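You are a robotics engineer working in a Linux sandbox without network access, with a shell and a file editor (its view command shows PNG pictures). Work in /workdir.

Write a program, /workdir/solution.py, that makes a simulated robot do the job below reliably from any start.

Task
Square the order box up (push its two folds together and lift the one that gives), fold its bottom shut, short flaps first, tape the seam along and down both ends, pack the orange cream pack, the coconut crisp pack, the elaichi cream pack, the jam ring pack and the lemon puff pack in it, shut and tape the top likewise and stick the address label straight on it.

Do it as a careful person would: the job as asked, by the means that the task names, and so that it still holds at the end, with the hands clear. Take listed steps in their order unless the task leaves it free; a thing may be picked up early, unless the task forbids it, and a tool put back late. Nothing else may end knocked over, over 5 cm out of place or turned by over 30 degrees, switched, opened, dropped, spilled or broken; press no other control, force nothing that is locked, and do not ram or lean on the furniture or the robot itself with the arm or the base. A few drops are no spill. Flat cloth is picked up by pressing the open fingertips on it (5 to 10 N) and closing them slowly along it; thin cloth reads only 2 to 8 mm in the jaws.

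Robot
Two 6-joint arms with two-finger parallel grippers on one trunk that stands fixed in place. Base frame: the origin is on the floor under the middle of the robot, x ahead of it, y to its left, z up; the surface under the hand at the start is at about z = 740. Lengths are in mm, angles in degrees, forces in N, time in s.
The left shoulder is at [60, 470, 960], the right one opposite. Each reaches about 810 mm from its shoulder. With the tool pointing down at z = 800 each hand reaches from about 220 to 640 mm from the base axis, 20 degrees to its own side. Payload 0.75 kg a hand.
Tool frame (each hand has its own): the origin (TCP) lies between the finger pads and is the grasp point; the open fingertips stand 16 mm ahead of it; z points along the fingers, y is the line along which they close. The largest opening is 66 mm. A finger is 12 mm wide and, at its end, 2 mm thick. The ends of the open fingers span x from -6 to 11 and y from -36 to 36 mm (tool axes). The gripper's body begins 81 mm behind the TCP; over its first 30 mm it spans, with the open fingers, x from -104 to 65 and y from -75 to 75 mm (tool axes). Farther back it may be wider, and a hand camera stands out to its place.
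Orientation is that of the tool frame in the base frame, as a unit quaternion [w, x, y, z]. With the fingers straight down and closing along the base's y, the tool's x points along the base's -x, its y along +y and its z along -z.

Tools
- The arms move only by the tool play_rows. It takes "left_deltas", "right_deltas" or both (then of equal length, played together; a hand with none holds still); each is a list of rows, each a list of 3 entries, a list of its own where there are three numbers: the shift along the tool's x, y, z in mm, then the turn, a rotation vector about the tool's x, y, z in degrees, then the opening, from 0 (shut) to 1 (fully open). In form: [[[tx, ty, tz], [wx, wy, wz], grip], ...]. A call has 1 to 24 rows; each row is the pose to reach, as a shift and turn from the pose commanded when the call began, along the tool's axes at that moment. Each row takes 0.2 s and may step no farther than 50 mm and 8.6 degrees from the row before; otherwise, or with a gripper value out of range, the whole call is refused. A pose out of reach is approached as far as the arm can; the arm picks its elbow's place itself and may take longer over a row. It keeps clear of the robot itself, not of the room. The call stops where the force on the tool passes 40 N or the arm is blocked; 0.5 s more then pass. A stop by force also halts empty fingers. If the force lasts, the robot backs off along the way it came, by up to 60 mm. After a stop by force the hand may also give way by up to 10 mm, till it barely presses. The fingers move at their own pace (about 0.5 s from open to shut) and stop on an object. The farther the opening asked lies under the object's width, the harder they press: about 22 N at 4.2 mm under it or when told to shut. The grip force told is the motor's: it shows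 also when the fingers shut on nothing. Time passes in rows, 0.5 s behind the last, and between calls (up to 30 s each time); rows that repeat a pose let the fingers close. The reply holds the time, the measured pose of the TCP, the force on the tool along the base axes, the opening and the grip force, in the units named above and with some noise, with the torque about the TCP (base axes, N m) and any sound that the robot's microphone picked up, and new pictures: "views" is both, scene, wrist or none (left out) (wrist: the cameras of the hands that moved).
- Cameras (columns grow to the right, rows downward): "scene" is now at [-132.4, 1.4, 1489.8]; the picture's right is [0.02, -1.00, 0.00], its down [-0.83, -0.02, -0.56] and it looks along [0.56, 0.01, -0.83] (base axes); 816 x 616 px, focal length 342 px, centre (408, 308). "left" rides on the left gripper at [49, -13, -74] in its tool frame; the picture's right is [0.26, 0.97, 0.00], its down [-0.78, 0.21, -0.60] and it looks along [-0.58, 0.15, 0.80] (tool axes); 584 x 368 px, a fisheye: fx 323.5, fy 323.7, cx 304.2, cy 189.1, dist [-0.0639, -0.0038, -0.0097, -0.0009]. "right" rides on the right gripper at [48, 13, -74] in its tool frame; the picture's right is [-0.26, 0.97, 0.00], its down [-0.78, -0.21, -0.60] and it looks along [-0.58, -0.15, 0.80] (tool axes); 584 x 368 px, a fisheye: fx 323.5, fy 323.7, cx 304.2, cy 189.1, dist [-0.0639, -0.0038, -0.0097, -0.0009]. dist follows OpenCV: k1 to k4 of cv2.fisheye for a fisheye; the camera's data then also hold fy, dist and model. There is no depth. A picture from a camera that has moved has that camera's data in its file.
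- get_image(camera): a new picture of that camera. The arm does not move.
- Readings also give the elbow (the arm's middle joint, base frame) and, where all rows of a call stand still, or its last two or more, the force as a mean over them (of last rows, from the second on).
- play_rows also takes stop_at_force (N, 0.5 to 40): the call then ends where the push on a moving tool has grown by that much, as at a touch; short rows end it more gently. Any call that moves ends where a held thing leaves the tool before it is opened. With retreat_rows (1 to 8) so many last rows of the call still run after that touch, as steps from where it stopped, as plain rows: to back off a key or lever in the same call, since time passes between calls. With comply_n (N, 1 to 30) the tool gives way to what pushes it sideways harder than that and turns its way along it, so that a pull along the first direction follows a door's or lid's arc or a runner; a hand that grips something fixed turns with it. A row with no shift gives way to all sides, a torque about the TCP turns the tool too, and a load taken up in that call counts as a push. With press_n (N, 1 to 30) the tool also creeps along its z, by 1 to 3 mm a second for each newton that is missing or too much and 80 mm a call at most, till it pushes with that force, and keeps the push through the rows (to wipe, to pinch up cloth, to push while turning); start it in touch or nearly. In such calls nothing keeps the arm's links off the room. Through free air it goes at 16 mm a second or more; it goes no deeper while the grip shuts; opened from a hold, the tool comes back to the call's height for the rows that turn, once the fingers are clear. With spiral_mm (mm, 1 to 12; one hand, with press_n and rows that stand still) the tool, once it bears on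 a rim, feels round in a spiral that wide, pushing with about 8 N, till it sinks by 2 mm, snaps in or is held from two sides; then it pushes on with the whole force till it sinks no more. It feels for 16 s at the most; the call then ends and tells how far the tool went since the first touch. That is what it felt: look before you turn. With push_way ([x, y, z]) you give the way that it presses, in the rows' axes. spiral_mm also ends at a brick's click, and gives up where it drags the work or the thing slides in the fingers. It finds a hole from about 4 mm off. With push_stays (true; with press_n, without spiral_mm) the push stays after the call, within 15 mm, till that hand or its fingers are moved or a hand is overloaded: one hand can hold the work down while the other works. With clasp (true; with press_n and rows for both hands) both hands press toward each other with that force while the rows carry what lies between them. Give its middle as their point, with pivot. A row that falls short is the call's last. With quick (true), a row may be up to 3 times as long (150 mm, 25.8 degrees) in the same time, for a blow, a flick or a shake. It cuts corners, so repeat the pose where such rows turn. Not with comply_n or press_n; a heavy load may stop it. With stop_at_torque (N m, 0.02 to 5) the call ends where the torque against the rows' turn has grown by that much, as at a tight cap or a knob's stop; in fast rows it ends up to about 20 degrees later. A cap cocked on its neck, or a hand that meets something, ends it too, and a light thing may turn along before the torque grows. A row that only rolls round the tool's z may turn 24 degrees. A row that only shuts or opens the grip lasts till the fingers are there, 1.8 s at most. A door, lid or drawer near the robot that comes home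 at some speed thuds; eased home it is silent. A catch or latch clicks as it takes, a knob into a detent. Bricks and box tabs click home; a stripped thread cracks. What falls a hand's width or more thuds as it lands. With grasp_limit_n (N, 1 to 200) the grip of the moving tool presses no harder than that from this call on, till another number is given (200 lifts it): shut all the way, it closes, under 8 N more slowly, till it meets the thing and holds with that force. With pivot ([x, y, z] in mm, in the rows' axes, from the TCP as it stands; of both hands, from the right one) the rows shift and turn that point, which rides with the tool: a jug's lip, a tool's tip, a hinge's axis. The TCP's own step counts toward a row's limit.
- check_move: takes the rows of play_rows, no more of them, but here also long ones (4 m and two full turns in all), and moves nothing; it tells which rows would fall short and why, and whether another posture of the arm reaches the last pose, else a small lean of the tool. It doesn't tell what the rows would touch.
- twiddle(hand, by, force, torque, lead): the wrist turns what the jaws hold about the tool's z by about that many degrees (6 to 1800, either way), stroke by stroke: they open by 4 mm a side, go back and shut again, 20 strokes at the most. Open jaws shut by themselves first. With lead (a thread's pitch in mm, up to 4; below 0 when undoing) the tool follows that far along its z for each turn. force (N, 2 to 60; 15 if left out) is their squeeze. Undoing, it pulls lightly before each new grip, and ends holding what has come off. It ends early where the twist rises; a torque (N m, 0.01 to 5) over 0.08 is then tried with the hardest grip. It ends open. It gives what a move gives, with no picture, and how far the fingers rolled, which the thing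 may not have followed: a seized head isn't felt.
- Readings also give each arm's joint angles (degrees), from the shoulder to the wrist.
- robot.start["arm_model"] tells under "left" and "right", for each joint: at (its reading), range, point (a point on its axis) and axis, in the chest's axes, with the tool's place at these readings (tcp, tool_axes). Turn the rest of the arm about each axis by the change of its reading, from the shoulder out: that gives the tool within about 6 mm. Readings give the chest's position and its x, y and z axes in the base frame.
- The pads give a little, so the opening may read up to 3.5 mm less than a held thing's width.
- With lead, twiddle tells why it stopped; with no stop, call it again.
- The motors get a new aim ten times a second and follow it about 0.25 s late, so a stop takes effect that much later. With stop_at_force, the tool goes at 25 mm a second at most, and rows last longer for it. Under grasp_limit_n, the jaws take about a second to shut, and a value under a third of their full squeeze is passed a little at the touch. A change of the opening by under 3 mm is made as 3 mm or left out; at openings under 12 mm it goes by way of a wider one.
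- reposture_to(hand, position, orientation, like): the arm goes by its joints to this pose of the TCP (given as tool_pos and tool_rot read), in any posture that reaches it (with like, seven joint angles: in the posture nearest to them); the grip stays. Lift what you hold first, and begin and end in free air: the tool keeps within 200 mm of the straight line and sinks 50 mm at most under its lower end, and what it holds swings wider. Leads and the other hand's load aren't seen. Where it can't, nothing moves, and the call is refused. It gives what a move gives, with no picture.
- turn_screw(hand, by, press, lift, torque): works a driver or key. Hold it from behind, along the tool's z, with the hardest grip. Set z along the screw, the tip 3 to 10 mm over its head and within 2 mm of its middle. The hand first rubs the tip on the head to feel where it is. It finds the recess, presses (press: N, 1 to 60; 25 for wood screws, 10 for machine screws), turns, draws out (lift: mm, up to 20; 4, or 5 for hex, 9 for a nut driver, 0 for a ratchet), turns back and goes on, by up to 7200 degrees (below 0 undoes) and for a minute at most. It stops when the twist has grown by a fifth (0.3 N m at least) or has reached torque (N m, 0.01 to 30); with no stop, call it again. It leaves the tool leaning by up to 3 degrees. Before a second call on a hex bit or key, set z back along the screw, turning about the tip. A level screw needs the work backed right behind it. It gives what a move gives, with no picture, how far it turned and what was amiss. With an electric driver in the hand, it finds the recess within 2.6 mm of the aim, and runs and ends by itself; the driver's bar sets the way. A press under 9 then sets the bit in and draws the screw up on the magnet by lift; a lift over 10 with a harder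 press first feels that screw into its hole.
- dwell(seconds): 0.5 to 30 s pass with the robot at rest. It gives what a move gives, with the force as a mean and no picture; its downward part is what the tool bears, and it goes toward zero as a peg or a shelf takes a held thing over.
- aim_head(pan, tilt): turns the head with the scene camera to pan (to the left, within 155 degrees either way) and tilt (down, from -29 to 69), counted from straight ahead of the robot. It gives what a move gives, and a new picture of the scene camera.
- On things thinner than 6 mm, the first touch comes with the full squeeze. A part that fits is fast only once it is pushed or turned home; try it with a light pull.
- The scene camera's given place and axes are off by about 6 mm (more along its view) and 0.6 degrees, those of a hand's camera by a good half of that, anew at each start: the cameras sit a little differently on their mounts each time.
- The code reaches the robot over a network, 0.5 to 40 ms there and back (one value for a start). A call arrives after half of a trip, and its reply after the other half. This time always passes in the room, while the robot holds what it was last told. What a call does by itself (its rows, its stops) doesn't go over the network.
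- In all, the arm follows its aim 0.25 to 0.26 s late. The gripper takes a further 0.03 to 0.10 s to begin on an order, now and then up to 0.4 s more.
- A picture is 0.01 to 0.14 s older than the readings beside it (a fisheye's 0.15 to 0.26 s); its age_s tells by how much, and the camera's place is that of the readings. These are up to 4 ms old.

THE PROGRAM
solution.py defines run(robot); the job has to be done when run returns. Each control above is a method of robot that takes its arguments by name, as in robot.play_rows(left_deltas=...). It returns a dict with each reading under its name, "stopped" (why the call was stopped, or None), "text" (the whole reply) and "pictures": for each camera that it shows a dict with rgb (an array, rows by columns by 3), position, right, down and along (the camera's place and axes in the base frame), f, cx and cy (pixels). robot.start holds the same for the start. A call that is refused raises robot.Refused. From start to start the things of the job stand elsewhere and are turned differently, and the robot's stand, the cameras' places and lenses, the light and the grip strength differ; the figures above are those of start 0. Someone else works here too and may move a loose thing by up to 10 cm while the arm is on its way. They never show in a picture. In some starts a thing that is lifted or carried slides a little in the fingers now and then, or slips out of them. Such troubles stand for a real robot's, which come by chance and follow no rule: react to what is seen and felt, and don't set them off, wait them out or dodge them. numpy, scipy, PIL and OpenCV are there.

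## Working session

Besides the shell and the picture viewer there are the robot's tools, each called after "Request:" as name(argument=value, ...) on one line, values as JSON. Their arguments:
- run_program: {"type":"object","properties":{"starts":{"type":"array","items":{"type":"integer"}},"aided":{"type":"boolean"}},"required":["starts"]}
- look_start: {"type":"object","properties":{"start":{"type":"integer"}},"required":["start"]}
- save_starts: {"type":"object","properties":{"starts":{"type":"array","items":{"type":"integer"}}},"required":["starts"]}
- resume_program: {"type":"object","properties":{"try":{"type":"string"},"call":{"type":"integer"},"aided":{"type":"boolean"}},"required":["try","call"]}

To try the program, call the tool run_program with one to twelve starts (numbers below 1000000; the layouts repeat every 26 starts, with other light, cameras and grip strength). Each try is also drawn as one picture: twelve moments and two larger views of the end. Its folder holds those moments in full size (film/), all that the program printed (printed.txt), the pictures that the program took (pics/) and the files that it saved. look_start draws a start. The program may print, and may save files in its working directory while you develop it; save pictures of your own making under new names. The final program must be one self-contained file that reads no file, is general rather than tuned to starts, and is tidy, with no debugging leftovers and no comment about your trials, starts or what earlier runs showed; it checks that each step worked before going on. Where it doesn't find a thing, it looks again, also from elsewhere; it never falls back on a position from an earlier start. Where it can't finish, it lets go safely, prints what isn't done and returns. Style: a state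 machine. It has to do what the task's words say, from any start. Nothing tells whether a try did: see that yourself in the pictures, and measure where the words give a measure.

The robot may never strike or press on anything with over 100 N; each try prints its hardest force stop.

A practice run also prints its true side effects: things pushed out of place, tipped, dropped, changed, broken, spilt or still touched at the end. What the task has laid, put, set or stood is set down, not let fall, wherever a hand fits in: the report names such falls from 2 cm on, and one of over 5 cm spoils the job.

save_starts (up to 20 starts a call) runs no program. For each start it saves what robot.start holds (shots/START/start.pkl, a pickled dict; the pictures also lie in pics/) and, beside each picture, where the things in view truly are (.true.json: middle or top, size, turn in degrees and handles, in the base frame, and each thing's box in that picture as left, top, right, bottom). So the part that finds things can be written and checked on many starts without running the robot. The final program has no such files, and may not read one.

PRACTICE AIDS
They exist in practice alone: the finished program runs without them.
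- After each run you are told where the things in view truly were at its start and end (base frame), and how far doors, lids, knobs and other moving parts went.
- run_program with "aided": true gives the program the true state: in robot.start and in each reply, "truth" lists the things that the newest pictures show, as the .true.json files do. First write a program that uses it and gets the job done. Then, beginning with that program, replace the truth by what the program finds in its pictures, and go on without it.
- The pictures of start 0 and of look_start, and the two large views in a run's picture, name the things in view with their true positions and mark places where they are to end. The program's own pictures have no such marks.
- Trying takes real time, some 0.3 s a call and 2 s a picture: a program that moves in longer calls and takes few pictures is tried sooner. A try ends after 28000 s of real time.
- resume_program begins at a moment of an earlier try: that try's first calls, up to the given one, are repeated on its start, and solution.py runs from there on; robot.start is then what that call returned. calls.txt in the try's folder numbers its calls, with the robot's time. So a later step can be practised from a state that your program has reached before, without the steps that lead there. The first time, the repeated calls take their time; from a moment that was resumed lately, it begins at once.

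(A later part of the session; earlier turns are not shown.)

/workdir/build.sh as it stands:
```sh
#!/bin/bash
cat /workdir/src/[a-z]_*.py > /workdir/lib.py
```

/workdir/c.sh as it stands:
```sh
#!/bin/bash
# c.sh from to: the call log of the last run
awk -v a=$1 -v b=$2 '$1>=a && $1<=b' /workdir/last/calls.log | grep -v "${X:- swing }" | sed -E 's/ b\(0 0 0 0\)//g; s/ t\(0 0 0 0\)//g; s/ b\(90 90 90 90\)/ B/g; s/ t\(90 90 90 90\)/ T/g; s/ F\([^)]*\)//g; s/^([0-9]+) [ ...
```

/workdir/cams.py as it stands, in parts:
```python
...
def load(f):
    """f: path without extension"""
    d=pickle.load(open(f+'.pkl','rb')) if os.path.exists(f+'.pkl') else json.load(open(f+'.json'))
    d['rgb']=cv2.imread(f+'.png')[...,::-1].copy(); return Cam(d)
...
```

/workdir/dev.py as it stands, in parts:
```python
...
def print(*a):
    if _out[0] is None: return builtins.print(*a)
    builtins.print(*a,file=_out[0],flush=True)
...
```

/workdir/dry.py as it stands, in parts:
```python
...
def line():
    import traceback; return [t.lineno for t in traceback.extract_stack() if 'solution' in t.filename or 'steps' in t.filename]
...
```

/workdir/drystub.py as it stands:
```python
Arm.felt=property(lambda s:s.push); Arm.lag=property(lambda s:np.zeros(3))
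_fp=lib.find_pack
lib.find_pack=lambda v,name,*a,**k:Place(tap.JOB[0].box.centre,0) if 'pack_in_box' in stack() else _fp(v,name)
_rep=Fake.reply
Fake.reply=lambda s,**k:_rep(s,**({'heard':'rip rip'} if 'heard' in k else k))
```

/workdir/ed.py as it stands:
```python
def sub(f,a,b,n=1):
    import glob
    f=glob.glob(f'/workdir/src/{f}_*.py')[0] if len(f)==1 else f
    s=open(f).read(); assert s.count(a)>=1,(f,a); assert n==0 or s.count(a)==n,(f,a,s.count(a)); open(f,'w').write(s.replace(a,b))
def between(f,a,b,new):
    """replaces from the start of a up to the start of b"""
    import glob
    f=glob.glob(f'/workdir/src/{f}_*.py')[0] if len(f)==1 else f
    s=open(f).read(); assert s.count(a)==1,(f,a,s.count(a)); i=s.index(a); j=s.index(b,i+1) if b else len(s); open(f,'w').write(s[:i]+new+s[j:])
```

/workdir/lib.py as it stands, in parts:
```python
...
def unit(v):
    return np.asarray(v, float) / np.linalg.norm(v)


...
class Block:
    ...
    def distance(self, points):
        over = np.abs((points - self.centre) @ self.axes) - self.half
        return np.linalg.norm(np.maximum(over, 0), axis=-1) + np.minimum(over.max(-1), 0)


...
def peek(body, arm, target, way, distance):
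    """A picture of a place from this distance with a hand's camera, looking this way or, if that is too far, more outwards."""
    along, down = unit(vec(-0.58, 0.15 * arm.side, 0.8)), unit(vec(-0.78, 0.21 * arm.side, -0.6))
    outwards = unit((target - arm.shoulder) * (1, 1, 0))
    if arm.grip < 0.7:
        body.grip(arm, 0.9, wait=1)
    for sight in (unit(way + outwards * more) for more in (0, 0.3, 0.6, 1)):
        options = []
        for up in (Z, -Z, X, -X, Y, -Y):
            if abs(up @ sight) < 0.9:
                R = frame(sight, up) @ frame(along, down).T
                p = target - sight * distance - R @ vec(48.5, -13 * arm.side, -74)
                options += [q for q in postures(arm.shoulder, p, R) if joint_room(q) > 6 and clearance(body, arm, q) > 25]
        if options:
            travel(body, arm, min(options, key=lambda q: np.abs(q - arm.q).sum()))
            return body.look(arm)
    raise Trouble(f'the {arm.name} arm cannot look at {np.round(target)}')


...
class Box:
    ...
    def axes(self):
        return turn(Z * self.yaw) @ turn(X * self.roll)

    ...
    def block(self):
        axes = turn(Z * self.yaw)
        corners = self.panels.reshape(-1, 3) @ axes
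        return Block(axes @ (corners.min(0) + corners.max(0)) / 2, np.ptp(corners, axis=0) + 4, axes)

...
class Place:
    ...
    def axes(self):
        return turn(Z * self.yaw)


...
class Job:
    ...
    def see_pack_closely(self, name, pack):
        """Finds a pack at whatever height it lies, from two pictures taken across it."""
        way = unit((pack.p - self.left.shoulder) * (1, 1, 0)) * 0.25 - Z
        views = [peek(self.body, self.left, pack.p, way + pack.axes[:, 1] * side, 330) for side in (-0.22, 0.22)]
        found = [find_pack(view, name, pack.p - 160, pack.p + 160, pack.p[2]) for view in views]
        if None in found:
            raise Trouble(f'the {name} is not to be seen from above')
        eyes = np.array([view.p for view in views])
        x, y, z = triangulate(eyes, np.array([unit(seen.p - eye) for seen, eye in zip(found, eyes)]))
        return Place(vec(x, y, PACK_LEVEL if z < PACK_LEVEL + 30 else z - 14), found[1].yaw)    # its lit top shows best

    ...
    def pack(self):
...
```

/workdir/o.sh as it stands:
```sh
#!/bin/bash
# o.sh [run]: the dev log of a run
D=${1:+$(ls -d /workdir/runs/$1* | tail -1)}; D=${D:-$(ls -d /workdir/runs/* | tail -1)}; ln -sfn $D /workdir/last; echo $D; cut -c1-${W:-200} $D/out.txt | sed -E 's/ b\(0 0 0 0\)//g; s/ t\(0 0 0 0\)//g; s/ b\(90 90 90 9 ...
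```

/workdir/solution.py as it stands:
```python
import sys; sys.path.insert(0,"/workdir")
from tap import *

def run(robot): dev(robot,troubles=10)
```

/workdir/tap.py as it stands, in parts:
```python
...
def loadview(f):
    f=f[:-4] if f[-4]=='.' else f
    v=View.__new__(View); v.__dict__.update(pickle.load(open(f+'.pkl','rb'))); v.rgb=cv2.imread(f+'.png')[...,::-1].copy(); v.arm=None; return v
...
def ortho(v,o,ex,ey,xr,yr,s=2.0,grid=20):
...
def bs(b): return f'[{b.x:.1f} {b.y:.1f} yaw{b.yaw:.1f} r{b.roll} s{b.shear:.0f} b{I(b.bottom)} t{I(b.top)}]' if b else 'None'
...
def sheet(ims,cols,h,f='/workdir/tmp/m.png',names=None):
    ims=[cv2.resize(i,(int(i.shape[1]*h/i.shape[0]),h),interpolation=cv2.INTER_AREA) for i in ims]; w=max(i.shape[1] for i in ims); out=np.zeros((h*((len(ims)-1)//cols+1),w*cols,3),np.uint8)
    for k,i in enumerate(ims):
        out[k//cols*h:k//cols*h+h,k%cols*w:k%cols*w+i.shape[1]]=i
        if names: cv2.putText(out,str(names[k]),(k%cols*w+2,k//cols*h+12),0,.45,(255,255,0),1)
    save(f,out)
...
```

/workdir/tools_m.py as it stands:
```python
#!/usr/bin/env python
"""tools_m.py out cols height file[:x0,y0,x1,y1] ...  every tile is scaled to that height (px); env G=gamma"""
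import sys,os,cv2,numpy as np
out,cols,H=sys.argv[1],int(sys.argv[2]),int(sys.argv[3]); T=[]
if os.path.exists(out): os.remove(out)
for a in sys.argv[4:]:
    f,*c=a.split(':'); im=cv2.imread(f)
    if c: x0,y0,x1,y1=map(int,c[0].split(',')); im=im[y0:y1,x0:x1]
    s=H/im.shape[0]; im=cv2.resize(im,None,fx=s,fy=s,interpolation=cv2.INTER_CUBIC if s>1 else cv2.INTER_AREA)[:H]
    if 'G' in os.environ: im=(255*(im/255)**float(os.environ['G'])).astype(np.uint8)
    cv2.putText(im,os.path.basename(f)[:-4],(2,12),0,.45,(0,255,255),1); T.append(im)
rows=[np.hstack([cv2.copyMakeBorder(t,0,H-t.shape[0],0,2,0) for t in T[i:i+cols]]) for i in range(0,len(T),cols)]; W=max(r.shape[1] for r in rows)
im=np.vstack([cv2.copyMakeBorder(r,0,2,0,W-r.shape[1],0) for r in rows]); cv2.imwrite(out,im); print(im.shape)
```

```bash
cd /workdir; cat src/f_things.py
```

```text
# --------------------------------------------------- seeing the other things

WOOD = vec(150, 119, 85)
# Hue from and to, saturation from and to, and brightness from and to, once the wood looks like WOOD.
COLOURS = {'red': (-20, 9, 0.5, 1, 35, 999), 'tape': (18, 40, 0.58, 1, 45, 999), 'orange': (4, 34, 0.68, 1, 70, 999),
           'yellow': (43, 85, 0.5, 1, 45, 999), 'green': (95, 140, 0.35, 1, 60, 999), 'tray': (140, 175, 0.3, 1, 25, 130),
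           'white': (-180, 180, 0, 0.22, 135, 999), 'steel': (-180, 180, 0, 0.25, 0, 999), 'robot': (-180, 180, 0, 0.35, 0, 85)}
PACKS = {'orange cream pack': 'orange', 'coconut crisp pack': 'white', 'elaichi cream pack': 'green',
         'jam ring pack': 'red', 'lemon puff pack': 'yellow'}


def circle(radius, count=16):
    angles = np.arange(count) * 360 / count
    return radius * np.column_stack([cosd(angles), sind(angles), 0 * angles])


def cylinder(centre, radius, low, high):
    return np.vstack([circle(radius) + (*centre, z) for z in (low, high)])


# Shapes are lists of a colour and the corners of a convex part. The gun's x runs from its handle to its roll.
PACK_SHAPE = np.vstack([cylinder((0, 0), 23, -52, 52)[:, ::-1], lattice((-67, 67), (-23, 23), [0])])
LABEL_SHAPE = [('white', lattice((-57, 57), (-38, 38), [0]))]
HANDLE, ROLL, ROLLER = vec(-93, -17.5, 2), vec(34, 7.5, 0), vec(141.5, -50.5, 0)
GUN_SHAPE = [('tape', cylinder(ROLL[:2], 55, -22, 26)), ('red', cylinder(ROLL[:2], 37, 26, 27)),
             ('red', lattice((-153, -33), (-28, -7), (-16, 20)))]
HELD_GUN_SHAPE = [('tape', np.vstack([cylinder(ROLLER[:2], 12, -22, 26), cylinder((27, -46), 1, -22, 26)])),
                  GUN_SHAPE[0], GUN_SHAPE[2]]
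PLATE = vec((-40, -34, -28), (-40, 22, -28), (66, 23, -28), (144, -48, -28), (136, -57, -28))
WHOLE_GUN_SHAPE = [*GUN_SHAPE, HELD_GUN_SHAPE[0], ('red', cylinder(ROLL[:2], 37, -23, -22)),
                   ('steel', np.vstack([PLATE, cylinder(ROLL[:2], 10, -29, -28)]))]
GUN_POINTS = np.vstack([points for _, points in WHOLE_GUN_SHAPE])
GUN_RESTS = ((0, 0), (7, 90), (-3, 180), (-21, 270), (49, 270))  # the pitches and rolls at which it comes to rest
GUN_SIZE = vec(310, 125, 60)
GUN_LEVEL, PACK_LEVEL = TABLE + 28, TABLE + 24


@dataclass(frozen=True)
class Place:
    p: np.ndarray
    yaw: float

    @property
    def axes(self):
        return turn(Z * self.yaw)


def white_balance(views):
    """The gains that give the table's wood its usual colour in one camera's pictures."""
    spots, logs = lattice(range(280, 900, 8), range(-550, 600, 8), [TABLE]), []
    for view in views:
        pixels = np.rint(view.pixel(spots)).astype(int)
        ahead = (spots - view.p) @ view.R[:, 2] > 0.6 * np.linalg.norm(spots - view.p, axis=1)
        columns, rows = pixels[ahead & (pixels >= 0).all(1) & (pixels < view.rgb.shape[1::-1]).all(1)].T
        logs.append(np.log(view.rgb[rows, columns] + 1.0))
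    red, green, blue = np.vstack(logs).T
    wood = (red - blue > 0.25) & (np.abs(red - green - 0.27) < 0.23) & (np.abs(red - 4.65) < 0.85)
    if wood.sum() < 200:
        raise Trouble('a camera does not show the table')
    return WOOD / np.exp(np.median(red[wood]) - vec(0, np.median((red - green)[wood]), np.median((red - blue)[wood])))


def coloured(view, colour):
    """1 where a picture has this colour and 0 elsewhere."""
    hsv = cv2.cvtColor(cv2.GaussianBlur((view.rgb * view.gains).astype(np.float32), (0, 0), 0.6), cv2.COLOR_RGB2HSV)
    hsv[..., 0] = wrap(hsv[..., 0])
    limits = np.reshape(COLOURS[colour], (3, 2))
    return ((hsv >= limits[:, 0]) & (hsv <= limits[:, 1])).all(2).astype(np.float32)


def without(view, *solids):
    """A picture with convex solids, given by their corners, blacked out."""
    view = copy(view)
    view.rgb = view.rgb.copy()
    for corners in solids:
        cv2.fillConvexPoly(view.rgb, cv2.convexHull(np.rint(view.pixel(corners.reshape(-1, 3))).astype(np.int32)), (0, 0, 0))
    return view


def sample(view, image, points):
    """A picture's values at a grid of points of the room."""
    pixels = view.pixel(points).astype(np.float32)
    return cv2.remap(image, pixels[..., 0], pixels[..., 1], cv2.INTER_LINEAR)


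def level_grid(low, high, z, pitch):
    xs, ys = np.meshgrid(np.arange(low[0], high[0], pitch), np.arange(low[1], high[1], pitch), indexing='ij')
    return np.dstack([xs, ys, np.full(xs.shape, float(z))])


def best_bar(grid, mask, length, width, yaws=range(0, 180, 6)):
    """Where on a level grid a bar of this size holds most of a mask, with little of it round about."""
    pitch = grid[1, 0, 0] - grid[0, 0, 0]
    offsets = level_grid(*np.outer((-1, 1), (1, 1)) * (pitch * (int(length * 0.75 / pitch) + 5)) + [[0], [1]], 0, pitch)
    found = []
    for yaw in yaws:
        over = (np.abs(offsets @ turn(Z * yaw))[..., :2] - (length / 2, width / 2)).max(2)
        inside, ring = over < 0, (over > 3) & (over < 18)
        response = cv2.filter2D(mask, -1, inside / inside.sum() - ring / ring.sum(), borderType=cv2.BORDER_CONSTANT)
        found.append((response.max(), yaw, response.argmax()))
    share, yaw, index = max(found)
    return Place(grid.reshape(-1, 3)[index], yaw), share


class Silhouette:
    """Rates how well a coloured shape covers its colours in a picture; the robot may hide parts of it."""

    def __init__(self, view, shape, p, R, miss=1.0, margin=45):
        self.view, self.shape = view, shape
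        pixels = view.pixel(p + np.vstack([points for _, points in shape]) @ R.T)
        size = np.linalg.norm(p - view.p) / view.focal[0]
        self.corner, self.zoom = pixels.min(0) - margin / size, size * np.sqrt(65 / margin)
        self.size = np.clip((np.ptp(pixels, axis=0) + 2 * margin / size) * self.zoom, 8, 600).astype(int)
        self.crop = np.column_stack([np.eye(2), -self.corner]) * self.zoom
        seen = 1 - coloured(view, 'robot')
        gains = [(coloured(view, colour) * (1 + miss) - miss) * seen for colour, _ in shape]
        self.gains = [cv2.warpAffine(gain, self.crop, self.size.tolist()) for gain in gains]

    def cover(self, p, R):
        """The summed agreement and the area of the shape at this pose."""
        parts = np.zeros(self.size[::-1], np.uint8)
        placed = [p + points @ R.T for _, points in self.shape]
        for i in np.argsort([-np.linalg.norm(points.mean(0) - self.view.p) for points in placed]).tolist():
            pixels = (self.view.pixel(placed[i]) - self.corner) * self.zoom
            cv2.fillConvexPoly(parts, cv2.convexHull(np.rint(pixels * 16).astype(np.int32)), i + 1, cv2.LINE_8, 4)
        return sum(gain[parts == i + 1].sum() for i, gain in enumerate(self.gains)), max(1, np.count_nonzero(parts))

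    def fit(self, pose, steps, *others):
        """The parameters of pose() that fit this and other pictures best, sought from zero on, and the share that agrees."""
        def cover(values):
            return np.sum([each.cover(*pose(values)) for each in (self, *others)], axis=0)

        best, scale = np.zeros(len(steps)), 1.0
        score, area = cover(best)
        moves = np.array([move for move in np.ndindex((3,) * len(steps)) if 0 < np.count_nonzero(np.subtract(move, 1)) < 3])
        for _ in range(60):
            tries = best + (moves - 1) * steps * scale
            covers = np.array([cover(values) for values in tries])
            pick = covers[:, 0].argmax()
            if covers[pick, 0] > score:
                best, (score, area) = tries[pick], covers[pick]
            elif scale < 0.1:
                break
            else:
                scale /= 2
        return best, score / area


def fit_place(view, shape, place, miss=1.0):
    """Refines where a level thing lies; also gives the share of it that has the right colours."""
    found, share = Silhouette(view, shape, place.p, place.axes, miss).fit(
        lambda v: (place.p + place.axes @ (v[0], v[1], 0), turn(Z * (place.yaw + v[2]))), vec(6, 6, 4))
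    return Place(place.p + place.axes @ (found[0], found[1], 0), place.yaw + found[2]), share


def find_label(view, low=(520, -330), high=(850, 0), level=LABEL_LEVEL, yaw=0):
    """The label lying level, on its feeder unless told otherwise, or None."""
    grid = level_grid(low, high, level, 2.0)
    place, share = best_bar(grid, sample(view, coloured(view, 'white'), grid), 114, 76, yaw + np.arange(-45, 45, 5))
    return fit_place(view, LABEL_SHAPE, place, 0.3)[0] if share > 0.4 else None


def find_gun(view, low=(200, -720), high=(900, 300)):
    """The tape gun lying on the table with its roll up, or None."""
    grid = level_grid(low, high, GUN_LEVEL + 26, 3.0)
    radius = np.linalg.norm(level_grid((-57, -57), (58, 58), 0, 3.0), axis=2)
    core, rim = (cv2.filter2D(sample(view, coloured(view, colour), grid), -1, spot / spot.sum())
                 for colour, spot in (('red', radius < 35), ('tape', np.abs(radius - 47) < 8)))
    if (core * rim).max() < 0.15:
        return None
    roll, red = grid.reshape(-1, 3)[(core * rim).argmax()] - Z * 26, coloured(view, 'red')
    handles = [roll + (lattice(range(-150, -35, 5), (-24, -17, -10), [0]) - ROLL) @ turn(Z * yaw).T
               for yaw in range(-180, 180, 3)]
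    yaw = 3 * cv2.blur(sample(view, red, np.array(handles)).mean(1), (1, 5)).argmax() - 180
    place, share = fit_place(view, GUN_SHAPE, Place(roll - turn(Z * yaw) @ ROLL, yaw))
    return place if share > 0.3 else None


def fallen_gun(x, y, yaw, pitch, roll):
    """The position and axes of a gun that touches the table with its lowest point and has its roll over x, y."""
    R = turn(Z * yaw) @ turn(Y * pitch) @ turn(X * roll)
    return np.append((x, y) - (R @ ROLL)[:2], TABLE - (GUN_POINTS @ R[2]).min()), R


def find_roll(view, others):
    """Roughly where the roll of a fallen gun is, by its tape with the red handle near it, and the picture; or None."""
    view, grid = without(view, *others), level_grid((200, -700), (900, 200), GUN_LEVEL + 15, 6.0)
    tape, red = (cv2.blur(sample(view, coloured(view, colour), grid), (size, size)) for colour, size in (('tape', 13), ('red', 55)))
    rating = tape * np.minimum(red / 0.005, 1)
    return (grid.reshape(-1, 3)[rating.argmax()], view) if rating.max() > 0.2 else None


def fit_fallen_gun(views, spot):
    """The position and axes of a gun that lies on a face or an edge, or leans on something, with its tape at a spot."""
    def seed(anchor, *angles):
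        p, R = fallen_gun(0, 0, *angles)
        anchor = p + R @ anchor
        return vec(*(views[0].on_level(views[0].pixel(spot), anchor[2]) - anchor)[:2], *angles)

    def agreement(values):
        return sum(each.cover(*fallen_gun(*values))[0] for each in (first, *others))

    def fit(pitch, roll, leaning):
        seeds = (seed(anchor, yaw, pitch, roll) for yaw in range(0, 360, 12) for anchor in (ROLL, (ROLL + ROLLER) / 2))
        values, steps = max(seeds, key=agreement), vec(8, 8, 8, 8 * leaning, 12 * leaning)
        values = values + first.fit(lambda change: fallen_gun(*(values + change)), steps, *others)[0]
        return agreement(values) * (0.88 if leaning else 1) * (np.linalg.norm(values[:2] - spot[:2]) < 100), values

    first, *others = (Silhouette(view, WHOLE_GUN_SHAPE, spot, np.eye(3), 0.3, 150) for view in views)
    fits = [fit(*angles, False) for angles in GUN_RESTS] + [fit(35, roll, True) for roll in range(0, 360, 90)]
    return fallen_gun(*max(fits, key=lambda found: found[0])[1])


def find_roller(view, pose):
    """The slant and the sideways shift with which pose() puts the roller's black end face on a dark spot; else zeros."""
    face = ROLLER + 27 * Z + np.vstack([circle(3, 8), circle(8, 8)])
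    tries = lattice(np.arange(-9, 9.1, 0.4), range(-36, 37, 3), [0])[:, :2]
    poses, red = [pose(*values) for values in tries], np.log(view.rgb[..., 0].astype(np.float32) + 8)
    inner, middle, outer = (sample(view, red, np.array([p + (face + Z * side) @ R.T for p, R in poses])).mean(1)
                            for side in (-8, 0, 8))
    contrast = np.minimum(inner, outer) - middle - ((tries / (30, 100)) ** 2).sum(1)
    return tries[contrast.argmax()] * (contrast.max() > 0.2)


def find_pack(view, name, low, high, level=PACK_LEVEL, keep_off=()):
    """A pack lying on this level outside the given blocks, or None."""
    grid = level_grid(low, high, level, 3.0)
    mask = sample(view, coloured(view, PACKS[name]), grid)
    for block in keep_off:
        mask[block.distance(grid) < 20] = 0
    place, share = best_bar(grid, mask, 135, 52)
    return fit_place(view, [(PACKS[name], PACK_SHAPE)], place, 0.1)[0] if share > 0.2 else None


def taped(view, spots, across):
    """For each spot of a seam, whether there is tape on both its sides; hidden spots count as taped."""
    bright, warm, _ = chroma(view)
    grid = spots[:, None] + np.outer((-48, -42, 42, 48, -9, -6, 6, 9), across)
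    bright, warm, hidden = (sample(view, image, grid) for image in (bright, warm, coloured(view, 'robot')))
    card = hidden[:, :4] < 0.1
    if not card.any():
        return np.ones(len(spots), bool)
    tape = (warm - np.median(warm[:, :4][card]) > 0.2) | (bright - np.median(bright[:, :4][card]) > 0.3)
    return (tape | (cv2.dilate(hidden, np.ones((3, 3))) > 0.1))[:, 4:].reshape(-1, 2, 2).any(2).all(1)
```

```bash
cd /workdir; grep -h "left the tool" runs/0[89]*/calls.log | grep -E "pack" | cut -c1-150 | head -30; echo; for f in runs/0[89]*/calls.log; do grep -l -E "^[0-9]+ [^ ]*pack[^ ]* .*left the tool" $f; done; X=zzz ./c.sh 548 570
```

```text
548 come_to_pack:2220 look left
549 come_to_pack:2225 L(506 383 833) lag(1 0 1) push(-1 0 0) o57   [383.9 35.0 yaw91.7 r0 s92 B]
551 confirm:1494 look left
552 come_to_pack:2227 L(506 382 790) lag(1 -1 0) push(-2 1 2) o57   [383.9 35.0 yaw91.7 r0 s92 B]
553 take_pack:2193 L(505 382 789) lag(0 -1 0) push(-2 1 2) o46   [383.9 35.0 yaw91.7 r0 s92 B]
554 take_pack:2200 L(505 383 819) lag(0 1 -1) push(-1 0 2) o46   [383.9 35.0 yaw91.7 r0 s92 B]
555 take_pack:2201 L(505 383 1005) lag(0 0 0) push(0 0 1) o46   [383.7 35.0 yaw91.6 r0 s92 B t(0 0 1 0)]
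557 seek:1429 look scene
558 approach:1504 swing L(501 313 1011) q(-16 19 75 -8 82 38)  
559 approach:1504 swing L(487 239 1027) q(-30 20 69 5 83 -11)  
560 approach:1504 swing L(461 161 1052) q(-44 22 64 17 84 -61)  
563 approach:1504 swing L(390 27 1011) q(-60 33 53 18 84 -61)  
564 lift_off:413 L(382 27 1074) lag(2 1 1) push(-1 1 0) o36   [380.6 35.4 yaw92.4 r0 s92 B t(0 0 1 0)]
565 rest:1415 swing L(444 244 1121) q(-36 14 61 12 98 -33)  
566 rest:1415 swing L(384 428 1131) q(-11 -7 85 6 99 -10)  
567 rest:1415 swing L(257 519 1100) q(14 -29 110 0 99 14)  
568 withdraw:1405 R(258 -520 1101) lag(1 0 2) push(-1 -1 -5) o66   [379.4 37.2 yaw91.6 r0 s90 B]
569 rest:1415 swing R(257 -519 1097) q(-14 -29 110 0 99 -14)  
```

```bash
cd /workdir; ls runs/095_start5/p | tail -50 | grep png | tr '\n' ' '; ./tools_m.py tmp/m.png 2 400 runs/095_start5/p/571_scene.png:300,230,520,400 runs/095_start5/p/579_left.png runs/095_start5/p/584_left.png runs/095_start5/p/587_left.png 2>&1 | tail -2
```

```text
618_scene.png 621_scene.png 625_left.png 629_left.png 633_left.png 641_scene.png 644_scene.png 648_left.png 652_left.png 656_left.png 664_scene.png 667_scene.png 671_left.png 675_left.png 679_left.png 687_scene.png 690_scene.png 694_left.png 698_left.png 702_left.png 710_scene.png 713_scene.png 717_left.png 721_left.png 725_left.png         ^^^^^^^^
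AttributeError: 'NoneType' object has no attribute 'shape'
```

```bash
cd /workdir; ls runs/095_start5/p | grep -E "^5[6-9].*png" | tr '\n' ' '; ./tools_m.py tmp/m.png 2 400 runs/095_start5/p/571_scene.png:300,200,520,370 runs/095_start5/p/579_left.png runs/095_start5/p/583_left.png runs/095_start5/p/587_left.png 2>&1 | tail -2; grep -E "^56[0-3] |^55[89] " runs/095_start5/calls.txt | cut -c1-250; grep -h -B1 "pack: stopped" runs/0[89]*/out.txt | cut -c1-130; cat tmp/slips.py | head -40
```

```text
571_scene.png 574_scene.png 579_left.png 583_left.png 587_left.png 595_scene.png 598_scene.png (804, 1274, 3)
558 874.9 s reposture_to
559 876.3 s reposture_to
560 877.6 s reposture_to
561 879.1 s reposture_to
562 879.8 s reposture_to
563 880.5 s reposture_to
  !! at pack:1775/take_pack:1818/go:384/move:365/_play:379
  !! 474 pack: stopped in row 3 (left hand): the held thing left the tool; the commanded pose is now the measured one
--
  !! at pack:1868/go:384/move:365/_play:379
  !! 573 pack: stopped in row 3 (left hand): the held thing left the tool; the commanded pose is now the measured one
--
  !! at pack:2121/take_pack:2160/go:388/move:366/_play:383
  !! 741 pack: stopped in row 4 (left hand): the held thing left the tool; the commanded pose is now the measured one
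--
  !! at pack:2121/take_pack:2160/go:388/move:366/_play:383
  !! 858 pack: stopped in row 3 (left hand): the held thing left the tool; the commanded pose is now the measured one
--
  !! at pack:2149/take_pack:2187/go:398/move:379/_play:393
  !! 705 pack: stopped in row 3 (left hand): the held thing left the tool
--
  !! at pack:2149/take_pack:2186/go:398/move:379/_play:393
  !! 625 pack: stopped in row 3 (left hand): the held thing left the tool
--
  !! at pack:2163/take_pack:2200/go:402/move:383/_play:397
  !! 494 pack: stopped in row 3 (left hand): the held thing left the tool
--
  !! at pack:2163/take_pack:2200/go:402/move:383/_play:397
  !! 461 pack: stopped in row 3 (left hand): the held thing left the tool
--
  !! at pack:2168/approach:1504/reach:694/travel:661/swing:357
  !! 563 pack: stopped (left hand): the held thing left the tool
import sys,glob; sys.path.insert(0,'/workdir')
from tap import *
for d in sorted(glob.glob('runs/08[5-9]*')+glob.glob('runs/09*')):
    run=d.split('/')[1]
    try: L=readlog(run); C={l.split()[0]:l.split()[1] for l in open(d+'/calls.log') if len(l.split())>1}
    except Exception: continue
    last=-9
    for i,e in enumerate(L):
        r=e['r']
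        if 'left the tool' in str(r.get('stopped')) and 'right hand' in r['stopped']:
            s=[]
            for f in L[max(0,i-4):i+1]+L[i+3:i+4]:
                g=[t for t in (f['r'].get('truth') or []) if 'gun' in t['name']]
                if 'right_tool_pos' not in f['r']: continue
                s.append((f"{g[0]['tilt']:.0f}" if g else '?')+f"/o{f['r']['right_opening']:.0f}")
            g=[t for f in L[i:i+4] for t in (f['r'].get('truth') or []) if 'gun' in t['name']]
            w=next((C[str(k)] for k in range(e['n'],e['n']+4) if str(k) in C),'?')
            print(run,e['n'],w[-44:],I(L[i-1]['r'].get('right_tool_pos',[0])),I(r['right_tool_pos']),' '.join(s),I(g[-1]['centre']) if g else 'gone')
```

View /workdir/tmp/m.png

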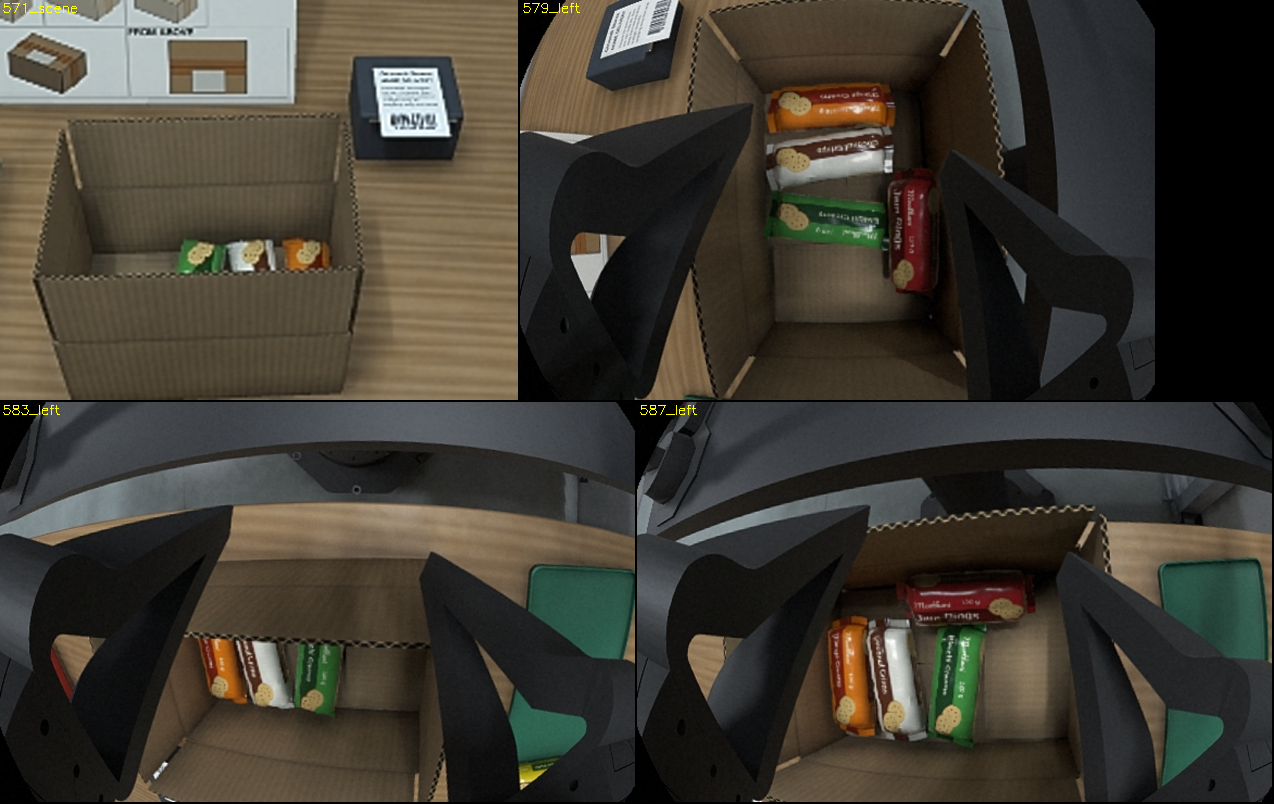

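```bash
cd /workdir; cat tmp/endcheck.py; grep -c "^== .*tape_seam" runs/095_*/out.txt | tr '\n' ' '; grep -h "Tape is missing\|sprung" runs/095_*/out.txt; for s in 0 2 4 10 11 12 13 14 15 16 17; do echo -n "$s: "; grep -E "^== .*(tape_seam|check_tape|shut_flaps) " runs/095_start$s/out.txt | sed -E 's/^== [0-9]+ (....)[a-z_]* try(.) [^[]*\[([0-9]+)\.. (-?[0-9]+)\.. yaw([0-9]+).*/\1\2(\3 \4 \5)/' | tr '\n' ' '; echo; done
```

```text
import sys,glob,re; sys.path.insert(0,'/workdir')
from tap import *
for d in sorted(sum((glob.glob(f'/workdir/runs/{p}*') for p in sys.argv[1:]),[])):
    for l in open(d+'/calls.log'):
        if 'check_tape' in l and 'peek' in l and 'look' in l:
            n=int(l.split()[0]); v=loadview(f'{d}/p/{n:03d}_right'); box=v.box; along,across=box.level_axes
            spots=box.lid+np.outer(range(12,42,3),-Z)-134*along
            bright,warm,red=chroma(v); grid=spots[:,None]+np.outer((-48,-42,42,48,-9,-6,6,9),across)
            b,w,r,h=(sample(v,im,grid) for im in (bright,warm,red,coloured(v,'robot'))); card=h[:,:4]<.1
            ok=taped(v,spots,across)
            f=lambda a:np.percentile((a-np.median(a[:,:4][card]))[:,4:],(10,50)).round(2).tolist() if card.any() else None
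            print(d.split('/')[-1],n,box.end[:3],'ok',ok.sum(),'card',card.sum(),'hid',(h[:,4:]>.1).sum(),'warm',[round(x,2) for x in f(w) or []],'bright',[round(x,2) for x in f(b) or []],'level',round(float(np.exp(b[:,:4].mean()))))
runs/095_start0/out.txt:2 runs/095_start10/out.txt:2 runs/095_start11/out.txt:2 runs/095_start12/out.txt:2 runs/095_start13/out.txt:2 runs/095_start14/out.txt:2 runs/095_start15/out.txt:2 runs/095_start16/out.txt:2 runs/095_start17/out.txt:3 runs/095_start2/out.txt:3 runs/095_start4/out.txt:4 runs/095_start5/out.txt:1 0: shut0(385 -30 90) tape0(388 -110 144) chec0(387 -109 145) shut0(380 34 91) tape0(369 -128 140) chec0(369 -128 140) 
2: shut0(389 -27 89) tape0(391 -106 144) chec0(391 -106 144) shut0(384 39 91) tape0(374 -126 141) tape1(375 -126 141) chec0(375 -127 141) 
4: shut0(382 -38 88) tape0(382 -113 142) chec0(384 -111 142) chec1(384 -111 142) shut0(382 28 90) tape0(373 -133 143) tape1(372 -132 143) tape2(372 -132 143) chec0(372 -132 142) 
10: shut0(384 -31 89) tape0(385 -113 144) chec0(385 -112 144) shut0(378 34 91) tape0(370 -125 140) chec0(369 -125 140) 
11: shut0(385 -30 90) tape0(385 -108 141) chec0(383 -109 142) shut0(381 35 91) tape0(371 -129 140) chec0(370 -129 140) 
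12: shut0(388 -30 90) tape0(387 -111 143) chec0(387 -111 143) shut0(383 36 91) tape0(373 -131 143) chec0(372 -130 143) 
13: shut0(396 -31 89) tape0(402 -107 145) chec0(402 -107 145) shut0(393 35 90) tape0(385 -125 139) chec0(384 -125 139) 
14: shut0(383 -35 88) tape0(383 -116 143) chec0(382 -116 143) shut0(380 32 90) tape0(365 -136 143) chec0(365 -136 143) 
15: shut0(385 -26 89) tape0(387 -108 144) chec0(386 -108 144) shut0(381 40 91) tape0(369 -122 142) chec0(369 -122 142) chec1(368 -122 142) 
16: shut0(388 -29 90) tape0(389 -111 144) chec0(388 -111 144) shut0(383 36 91) tape0(372 -128 141) chec0(371 -128 142) 
17: shut0(387 -26 91) tape0(391 -107 144) tape1(391 -107 144) chec0(390 -106 144) shut0(381 36 92) tape0(374 -126 142) chec0(374 -126 142) 
```

```bash
cd /workdir; cat > tmp/ends.py <<'E'
import sys,glob,re; sys.path.insert(0,'/workdir')
from tap import *
ims=[];names=[]
for d in sorted(sum((glob.glob(f'/workdir/runs/{p}*') for p in sys.argv[1:]),[])):
    last={}; sc=None
    for l in open(d+'/calls.log'):
        if 'look scene' in l: sc=int(l.split()[0])
        if 'check_tape' in l and 'peek' in l and 'look' in l:
            n=int(l.split()[0]); v=loadview(f'{d}/p/{n:03d}_right'); last[v.box.end]=(v,loadview(f'{d}/p/{sc:03d}_scene'))
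    for end,(v,s) in last.items():
        box=v.box; along,across=box.level_axes
        for w,side in((v,-1),(s,1)):
            im=ortho(w,box.lid+side*134*along,across,-Z,(-50,50),(-10,115),1.3,0)
            im=np.clip(im*(110/np.median(im)),0,255).astype(np.uint8)
            for z in(0,25,50,75,100): cv2.line(im,(0,int((z+10)*1.3)),(8,int((z+10)*1.3)),(0,255,255),1)
            ims.append(im); names.append(d.split('start')[-1]+end[0]+'FL'[side>0])
sheet(ims,12,162,names=names)
E
python tmp/ends.py 095
```

```text
(no output)
```

View /workdir/tmp/m.png

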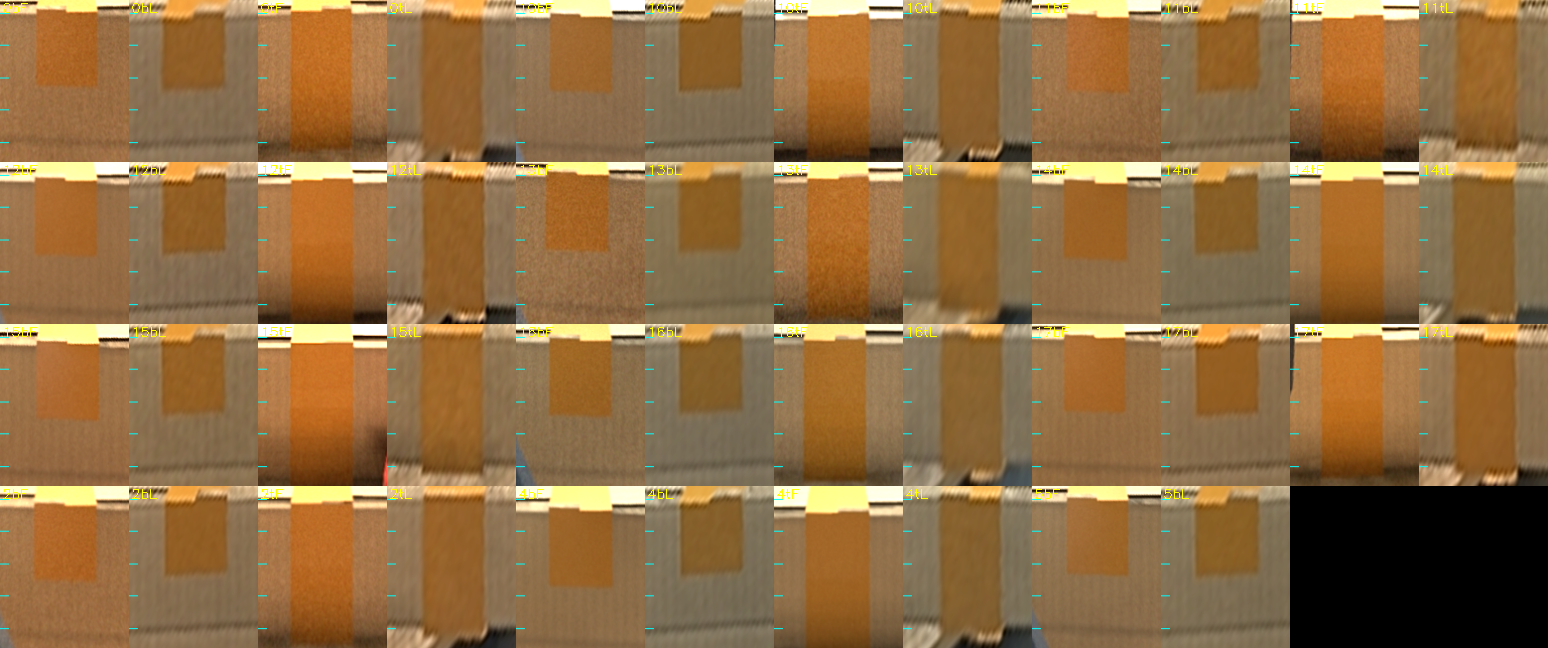

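```bash
cd /workdir; for s in 0 2 4 15 17; do echo "--- $s"; grep -E "!!|fallen|pinch|find_gun None|gun_sag" runs/095_start$s/out.txt | grep -v "pack" | cut -c1-190; done; grep -B12 "no posture" runs/095_start2/out.txt | cut -c1-200
```

```text
--- 0
    286 gun_sag 8 T(34 -6 -2 -3)tw0
    721 gun_sag 11 T(35 -6 -2 -4)tw-1
  !! at return_gun:2311/put_gun:1798/carry:667/glide:362/swing:357
  !! 933 return_gun: stopped (right hand): the held thing left the tool
--- 2
    283 gun_sag 4 T(34 5 1 2)tw-1
    687 gun_sag 1 T(34 4 2 2)tw-1
  !! at tape_seam:2112/lay_tape:2078/roll_tape:1843/go:402/move:381/plan:284
  !! 747 tape_seam: the right arm has no posture for [ 383. -130. 1074.]
    798 gun_sag 2 T(34 5 2 3)tw-1
--- 4
    285 gun_sag 3 T(33 -11 -5 2)tw-1
  !! at check_tape:2121/put_gun_aside:1812/put_gun:1795/turn_gun:1822/carry:667/glide:362/swing:357
  !! 371 check_tape: stopped (right hand): the held thing left the tool
    668 fallen gun (546 -377 769) h (604 -302 771) yaw-138 tilt0 T(542 -384 769) h(602 -310 769) yaw-129 tilt0
    pinch ('(-100 -18 2)', np.float64(-1.0), np.float64(-36.0), np.float64(0.0), '(11 42 90 49 23 -72)')
    722 gun_sag 38 T(33 -13 -5 -31)tw-1
  !! at tape_seam:2104
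  !! 722 tape_seam: the tape gun has slid down in the jaws
    760 gun_sag 12 T(36 -9 -4 -2)tw-1
  !! at tape_seam:2105/turn_gun:1822/carry:667/glide:362/swing:357
  !! 772 tape_seam: stopped (right hand): the held thing left the tool
    785 fallen gun (488 -364 769) h (501 -270 771) yaw-109 tilt0 T(483 -370 769) h(499 -276 769) yaw-100 tilt0
    pinch ('(-100 -18 2)', np.float64(-1.0), np.float64(-24.0), np.float64(0.0), '(17 35 99 34 36 -81)')
    841 gun_sag 10 T(36 -9 -4 -1)tw-1
--- 15
    285 gun_sag 4 T(34 2 8 2)tw0
    734 gun_sag 6 T(34 1 8 3)tw0
  !! at check_tape:2121/put_gun_aside:1812/put_gun:1795/turn_gun:1822/carry:667/glide:362/swing:357
  !! 822 check_tape: stopped (right hand): the held thing left the tool
    930 fallen gun (454 -413 769) h (453 -319 771) yaw-100 tilt0 T(451 -402 769) h(451 -307 769) yaw-90 tilt0
    pinch ('(-125 -18 2)', np.float64(-1.0), np.float64(0.0), np.float64(0.0), '(25 33 98 0 49 -55)')
--- 17
    286 gun_sag 11 T(35 4 -2 -3)tw-0
  !! at tape_seam:2105/turn_gun:1822/carry:667/glide:362/swing:357
  !! 289 tape_seam: stopped (right hand): the held thing left the tool
    312 gun_sag 11 T(35 4 -1 -4)tw0
    720 gun_sag 11 T(35 4 -1 -4)tw0
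    699 see_gun_in_hand seat[33.5  0.   0.  -4. ] T(34 0 0 -3)tw-1 (-170 -5 32) TR(-165 -1 33) box(375 -126 142)
    707 roll_tape (-152 34 -10) True rips 3  R(545 -261 1068) lag(-3 -3 -4) push(2 2 0) F(3 0 -4) o22 TR(-163 -4 23) box(375 -126 142)
    708 roll_tape (-116 34 -10) True rips 3  R(516 -239 1067) lag(-3 -3 -6) push(1 1 2) F(4 0 -4) o22 TR(-128 -5 20) box(375 -126 142)
    710 see_roller seat[34.1  0.   0.  -4. ] T(38 5 0 -2)tw5 (-115 2 30) TR(-128 -6 20) box(375 -126 142)
    719 roll_tape (-49 36 -10) True rips 2  R(465 -195 1076) lag(1 -1 1) push(0 0 0) F(1 2 -6) o22 TR(-27 9 43) box(375 -126 142)
    720 roll_tape (-50 36 -10) True rips 2  R(465 -194 1077) lag(1 0 1) push(-1 -2 1) F(-1 0 -5) o22 TR(-27 8 43) box(375 -126 142)
    729 roll_tape (-55 34 24) True rips 2  R(378 -127 1074) lag(-3 0 -5) push(-2 -2 4) F(0 1 -3) o21 TR(-41 22 21) box(375 -126 142)
    731 see_roller seat[29.1  0.   0.  -4. ] T(31 10 -1 1)tw-3 (-53 18 32) TR(-40 23 20) box(375 -126 142)
    743 roll_tape (126 36 50) True rips 1 SNAP R(173 37 1037) lag(-6 3 -6) push(0 -1 3) F(1 1 -6) o20 TR(141 25 18) box(375 -126 142)
    745 roll_tape (-55 34 24) True rips 1 SNAP R(377 -124 1079) lag(-3 5 0) push(-2 -2 2) F(1 0 -6) o20 TR(-36 22 26) box(375 -126 142)
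    747 see_roller seat[23.7  0.   0.  -4. ] T(25 9 -1 0)tw-3 (-49 16 38) TR(-37 24 27) box(375 -127 142)
  !! at tape_seam:2112/lay_tape:2078/roll_tape:1843/go:402/move:381/plan:284
  !! 747 tape_seam: the right arm has no posture for [ 383. -130. 1074.]
```

```bash
cd /workdir; ./o.sh 095_start2 >/dev/null; X=zzz W=200 ./c.sh 700 747; python - <<'E'
import sys; sys.path.insert(0,'/workdir')
from tap import *
import glob
for f in sorted(glob.glob('runs/095_start2/p/[67]??_scene.pkl')):
    d=pickle.load(open(f,'rb')); n=int(f.split('/')[-1][:3])
    if 670<n<800: print(n,bs(d['box'])[:28],end='; ')
E
```

```text
700 roll_tape:1843 R(572 -282 1055) lag(-3 -1 -6) push(1 0 2) o22   TR(-165 5 25) box(375 -126 142)
701 roll_tape:1843 R(571 -281 995) lag(-3 1 -4) push(0 0 1) o22   TR(-164 3 -34) box(375 -126 142)
702 roll_tape:1843 R(549 -265 995) lag(-5 2 -3) push(-1 2 1) o22   TR(-145 4 -38) box(375 -126 142)
703 roll_tape:1843 R(526 -247 996) lag(-12 10 -1) push(-5 3 2) o24  {'heard': 'rip'} TR(-145 0 -50) box(375 -126 142)
704 roll_tape:1843 R(526 -246 1015) lag(-12 11 0) push(-5 2 2) o24  {'heard': 'rip'} TR(-146 1 -30) box(375 -126 142)
705 roll_tape:1843 R(526 -245 1040) lag(-12 11 0) push(-4 3 2) o24  {'heard': 'rip'} TR(-145 4 -5) box(375 -126 142)
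706 roll_tape:1843 R(557 -270 1041) lag(-1 -1 -2) push(0 0 1) o22   TR(-165 -3 -1) box(375 -126 142)
707 roll_tape:1843 R(545 -261 1068) lag(-3 -3 -4) push(2 2 0) o22   TR(-163 -4 23) box(375 -126 142)
708 roll_tape:1843 R(516 -239 1067) lag(-3 -3 -6) push(1 1 2) o22   TR(-128 -5 20) box(375 -126 142)
710 see_roller:1787 look scene
711 roll_tape:1843 R(507 -232 1064) lag(-2 -3 -5) push(1 1 2) o22   TR(-119 -4 17) box(375 -126 142)
712 roll_tape:1843 R(508 -229 1057) lag(-2 5 4) push(0 0 -2) o22  {'heard': 'rip'} TR(-110 -3 12) box(375 -126 142)
713 roll_tape:1843 R(508 -231 1043) lag(-3 -2 -7) push(0 0 -5) o22  {'heard': 'rip'} TR(-80 11 12) box(375 -126 142)
714 roll_tape:1843 R(507 -232 1041) lag(-4 0 -4) push(2 2 -9) o22   TR(-78 10 11) box(375 -126 142)
715 roll_tape:1843 R(508 -232 1039) lag(-4 2 -1) push(2 2 -10) o22   TR(-74 10 12) box(375 -126 142)
716 roll_tape:1843 R(486 -217 1041) lag(-1 -3 0) push(3 3 -11) o22   TR(-50 13 12) box(375 -126 142)
717 roll_tape:1843 R(465 -201 1041) lag(1 -5 0) push(3 5 -12) o22   TR(-25 12 11) box(375 -126 142)
718 roll_tape:1843 R(465 -195 1053) lag(2 -1 2) push(0 0 -1) o22   TR(-25 8 21) box(375 -126 142)
719 roll_tape:1843 R(465 -195 1076) lag(1 -1 1) push(0 0 0) o22   TR(-27 9 43) box(375 -126 142)
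720 roll_tape:1843 R(465 -194 1077) lag(1 0 1) push(-1 -2 1) o22   TR(-27 8 43) box(375 -126 142)
721 lift_off:413 L(301 -70 890) lag(0 -1 0) push(0 1 0) o48   TR(-27 8 44) box(375 -126 142)
722 hold_box:2051 L(364 -15 896) lag(1 1 1) push(0 0 -1) o7   TR(-27 8 44) box(375 -126 142)
723 hold_box:2052 L(362 -14 864) lag(0 3 -5) push(-1 1 -14) o7   TR(-26 7 46) box(375 -126 142)
724 glide:362 swing R(429 -205 1078) q(26 -10 120 70 25 104)  
725 glide:362 swing R(398 -199 1080) q(33 -16 128 86 13 85)  
726 glide:362 swing R(377 -181 1081) q(42 -18 130 95 1 72)  
727 glide:362 swing R(371 -153 1086) q(50 -15 124 119 -11 45)  
728 glide:362 swing R(375 -122 1085) q(55 -9 114 135 -23 25)  
729 roll_tape:1843 R(378 -127 1074) lag(-3 0 -5) push(-2 -2 4) o21   TR(-41 22 21) box(375 -126 142)
731 see_roller:1787 look scene
732 roll_tape:1843 R(383 -131 1070) lag(-3 0 -4) push(-2 -1 4) o21   TR(-45 7 16) box(375 -126 142)
733 roll_tape:1843 R(382 -130 1065) lag(1 2 5) push(1 1 -3) o21  {'heard': 'rip'} TR(-49 5 12) box(375 -126 142)
734 roll_tape:1843 R(380 -129 1055) lag(-1 0 -1) push(-3 -3 -5) o21   TR(-74 23 11) box(375 -126 142)
735 roll_tape:1843 R(343 -97 1052) lag(4 -4 -2) push(-5 -3 -4) o22   TR(-33 21 11) box(375 -126 142)
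736 roll_tape:1843 R(302 -64 1049) lag(5 -3 -1) push(-3 -2 -7) o22   TR(12 21 12) box(375 -126 142)
737 roll_tape:1843 R(232 -7 1032) lag(0 -2 -3) push(-1 1 -6) o22  {'heard': 'snap'} TR(71 22 11) box(375 -126 142)
738 roll_tape:1843 R(227 -6 1029) lag(0 -2 -1) push(1 1 -10) o22   TR(70 22 11) box(375 -126 142)
739 roll_tape:1843 R(173 38 1006) lag(-2 -5 -7) push(0 3 -5) o22   TR(115 27 11) box(375 -126 142)
740 roll_tape:1843 R(168 40 1001) lag(-1 -3 -4) push(1 1 -8) o22   TR(115 27 11) box(375 -126 142)
741 roll_tape:1843 R(168 40 1001) lag(0 -3 -2) push(1 1 -9) o22   TR(114 27 12) box(375 -126 142)
742 roll_tape:1843 R(170 40 1021) lag(-5 2 -2) push(1 0 1) o20   TR(132 25 11) box(375 -126 142)
743 roll_tape:1843 R(173 37 1037) lag(-6 3 -6) push(0 -1 3) o20   TR(141 25 18) box(375 -126 142)
744 roll_tape:1843 R(320 -82 1062) lag(-7 1 -7) push(-1 -1 4) o20   TR(9 27 15) box(375 -126 142)
745 roll_tape:1843 R(377 -124 1079) lag(-3 5 0) push(-2 -2 2) o20   TR(-36 22 26) box(375 -126 142)
747 see_roller:1787 look scene
671 [370.3 -127.1 yaw141.2 r0 s9; 687 [370.3 -127.1 yaw141.2 r0 s9; 699 [370.5 -127.1 yaw141.2 r0 s9; 710 [370.5 -127.1 yaw141.2 r0 s9; 731 [370.5 -127.3 yaw141.2 r0 s9; 747 [369.0 -126.9 yaw141.2 r0 s9; 780 [369.0 -126.9 yaw141.2 r0 s9; 782 [369.7 -127.4 yaw141.1 r0 s9; 798 [369.7 -127.4 yaw141.1 r0 s9; 
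```

```bash
cd /workdir; python - <<'E'
from ed import *
sub('h','''        way = unit((pack.p - self.left.shoulder) * (1, 1, 0)) * 0.25 - Z
        views = [peek(self.body, self.left, pack.p, way + pack.axes[:, 1] * side, 330) for side in (-0.22, 0.22)]
''','''        under = self.box.centre if self.box.block.distance(pack.p) < 0 else pack.p + 80 * unit(self.left.shoulder - pack.p)
        way = (pack.p - under) * (1, 1, 0) - Z * 330
        views = [peek(self.body, self.left, pack.p, way + pack.axes[:, 1] * side, 330) for side in (-65, 65)]
''')
sub('d','''    for sight in (unit(way + outwards * more) for more in (0, 0.3, 0.6, 1)):''','''    for sight in (unit(unit(way) + outwards * more) for more in (0, 0.3, 0.6, 1)):''')
E
./build.sh; Q=1 python dry2.py 2 | grep -v LOW; cp lib.py solution.py; head -30 solution.py; python -c "import solution"
```

```text
The box is packed, taped and labelled.
  !! 907 The box is packed, taped and labelled.
END 907 t=1802 real=13
from collections import Counter
from contextlib import suppress
from copy import copy
from dataclasses import dataclass, replace
from functools import cached_property, partial

import cv2
import numpy as np
from scipy.ndimage import map_coordinates
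from scipy.spatial.distance import cdist
from scipy.spatial.transform import Rotation

X, Y, Z = np.eye(3)
TABLE = 740.0


class Trouble(Exception):
    """A step did not give the result that it should have."""


# ---------------------------------------------------------------- geometry

def vec(*values):
    return np.array(values, float)


def unit(v):
    return np.asarray(v, float) / np.linalg.norm(v)
```

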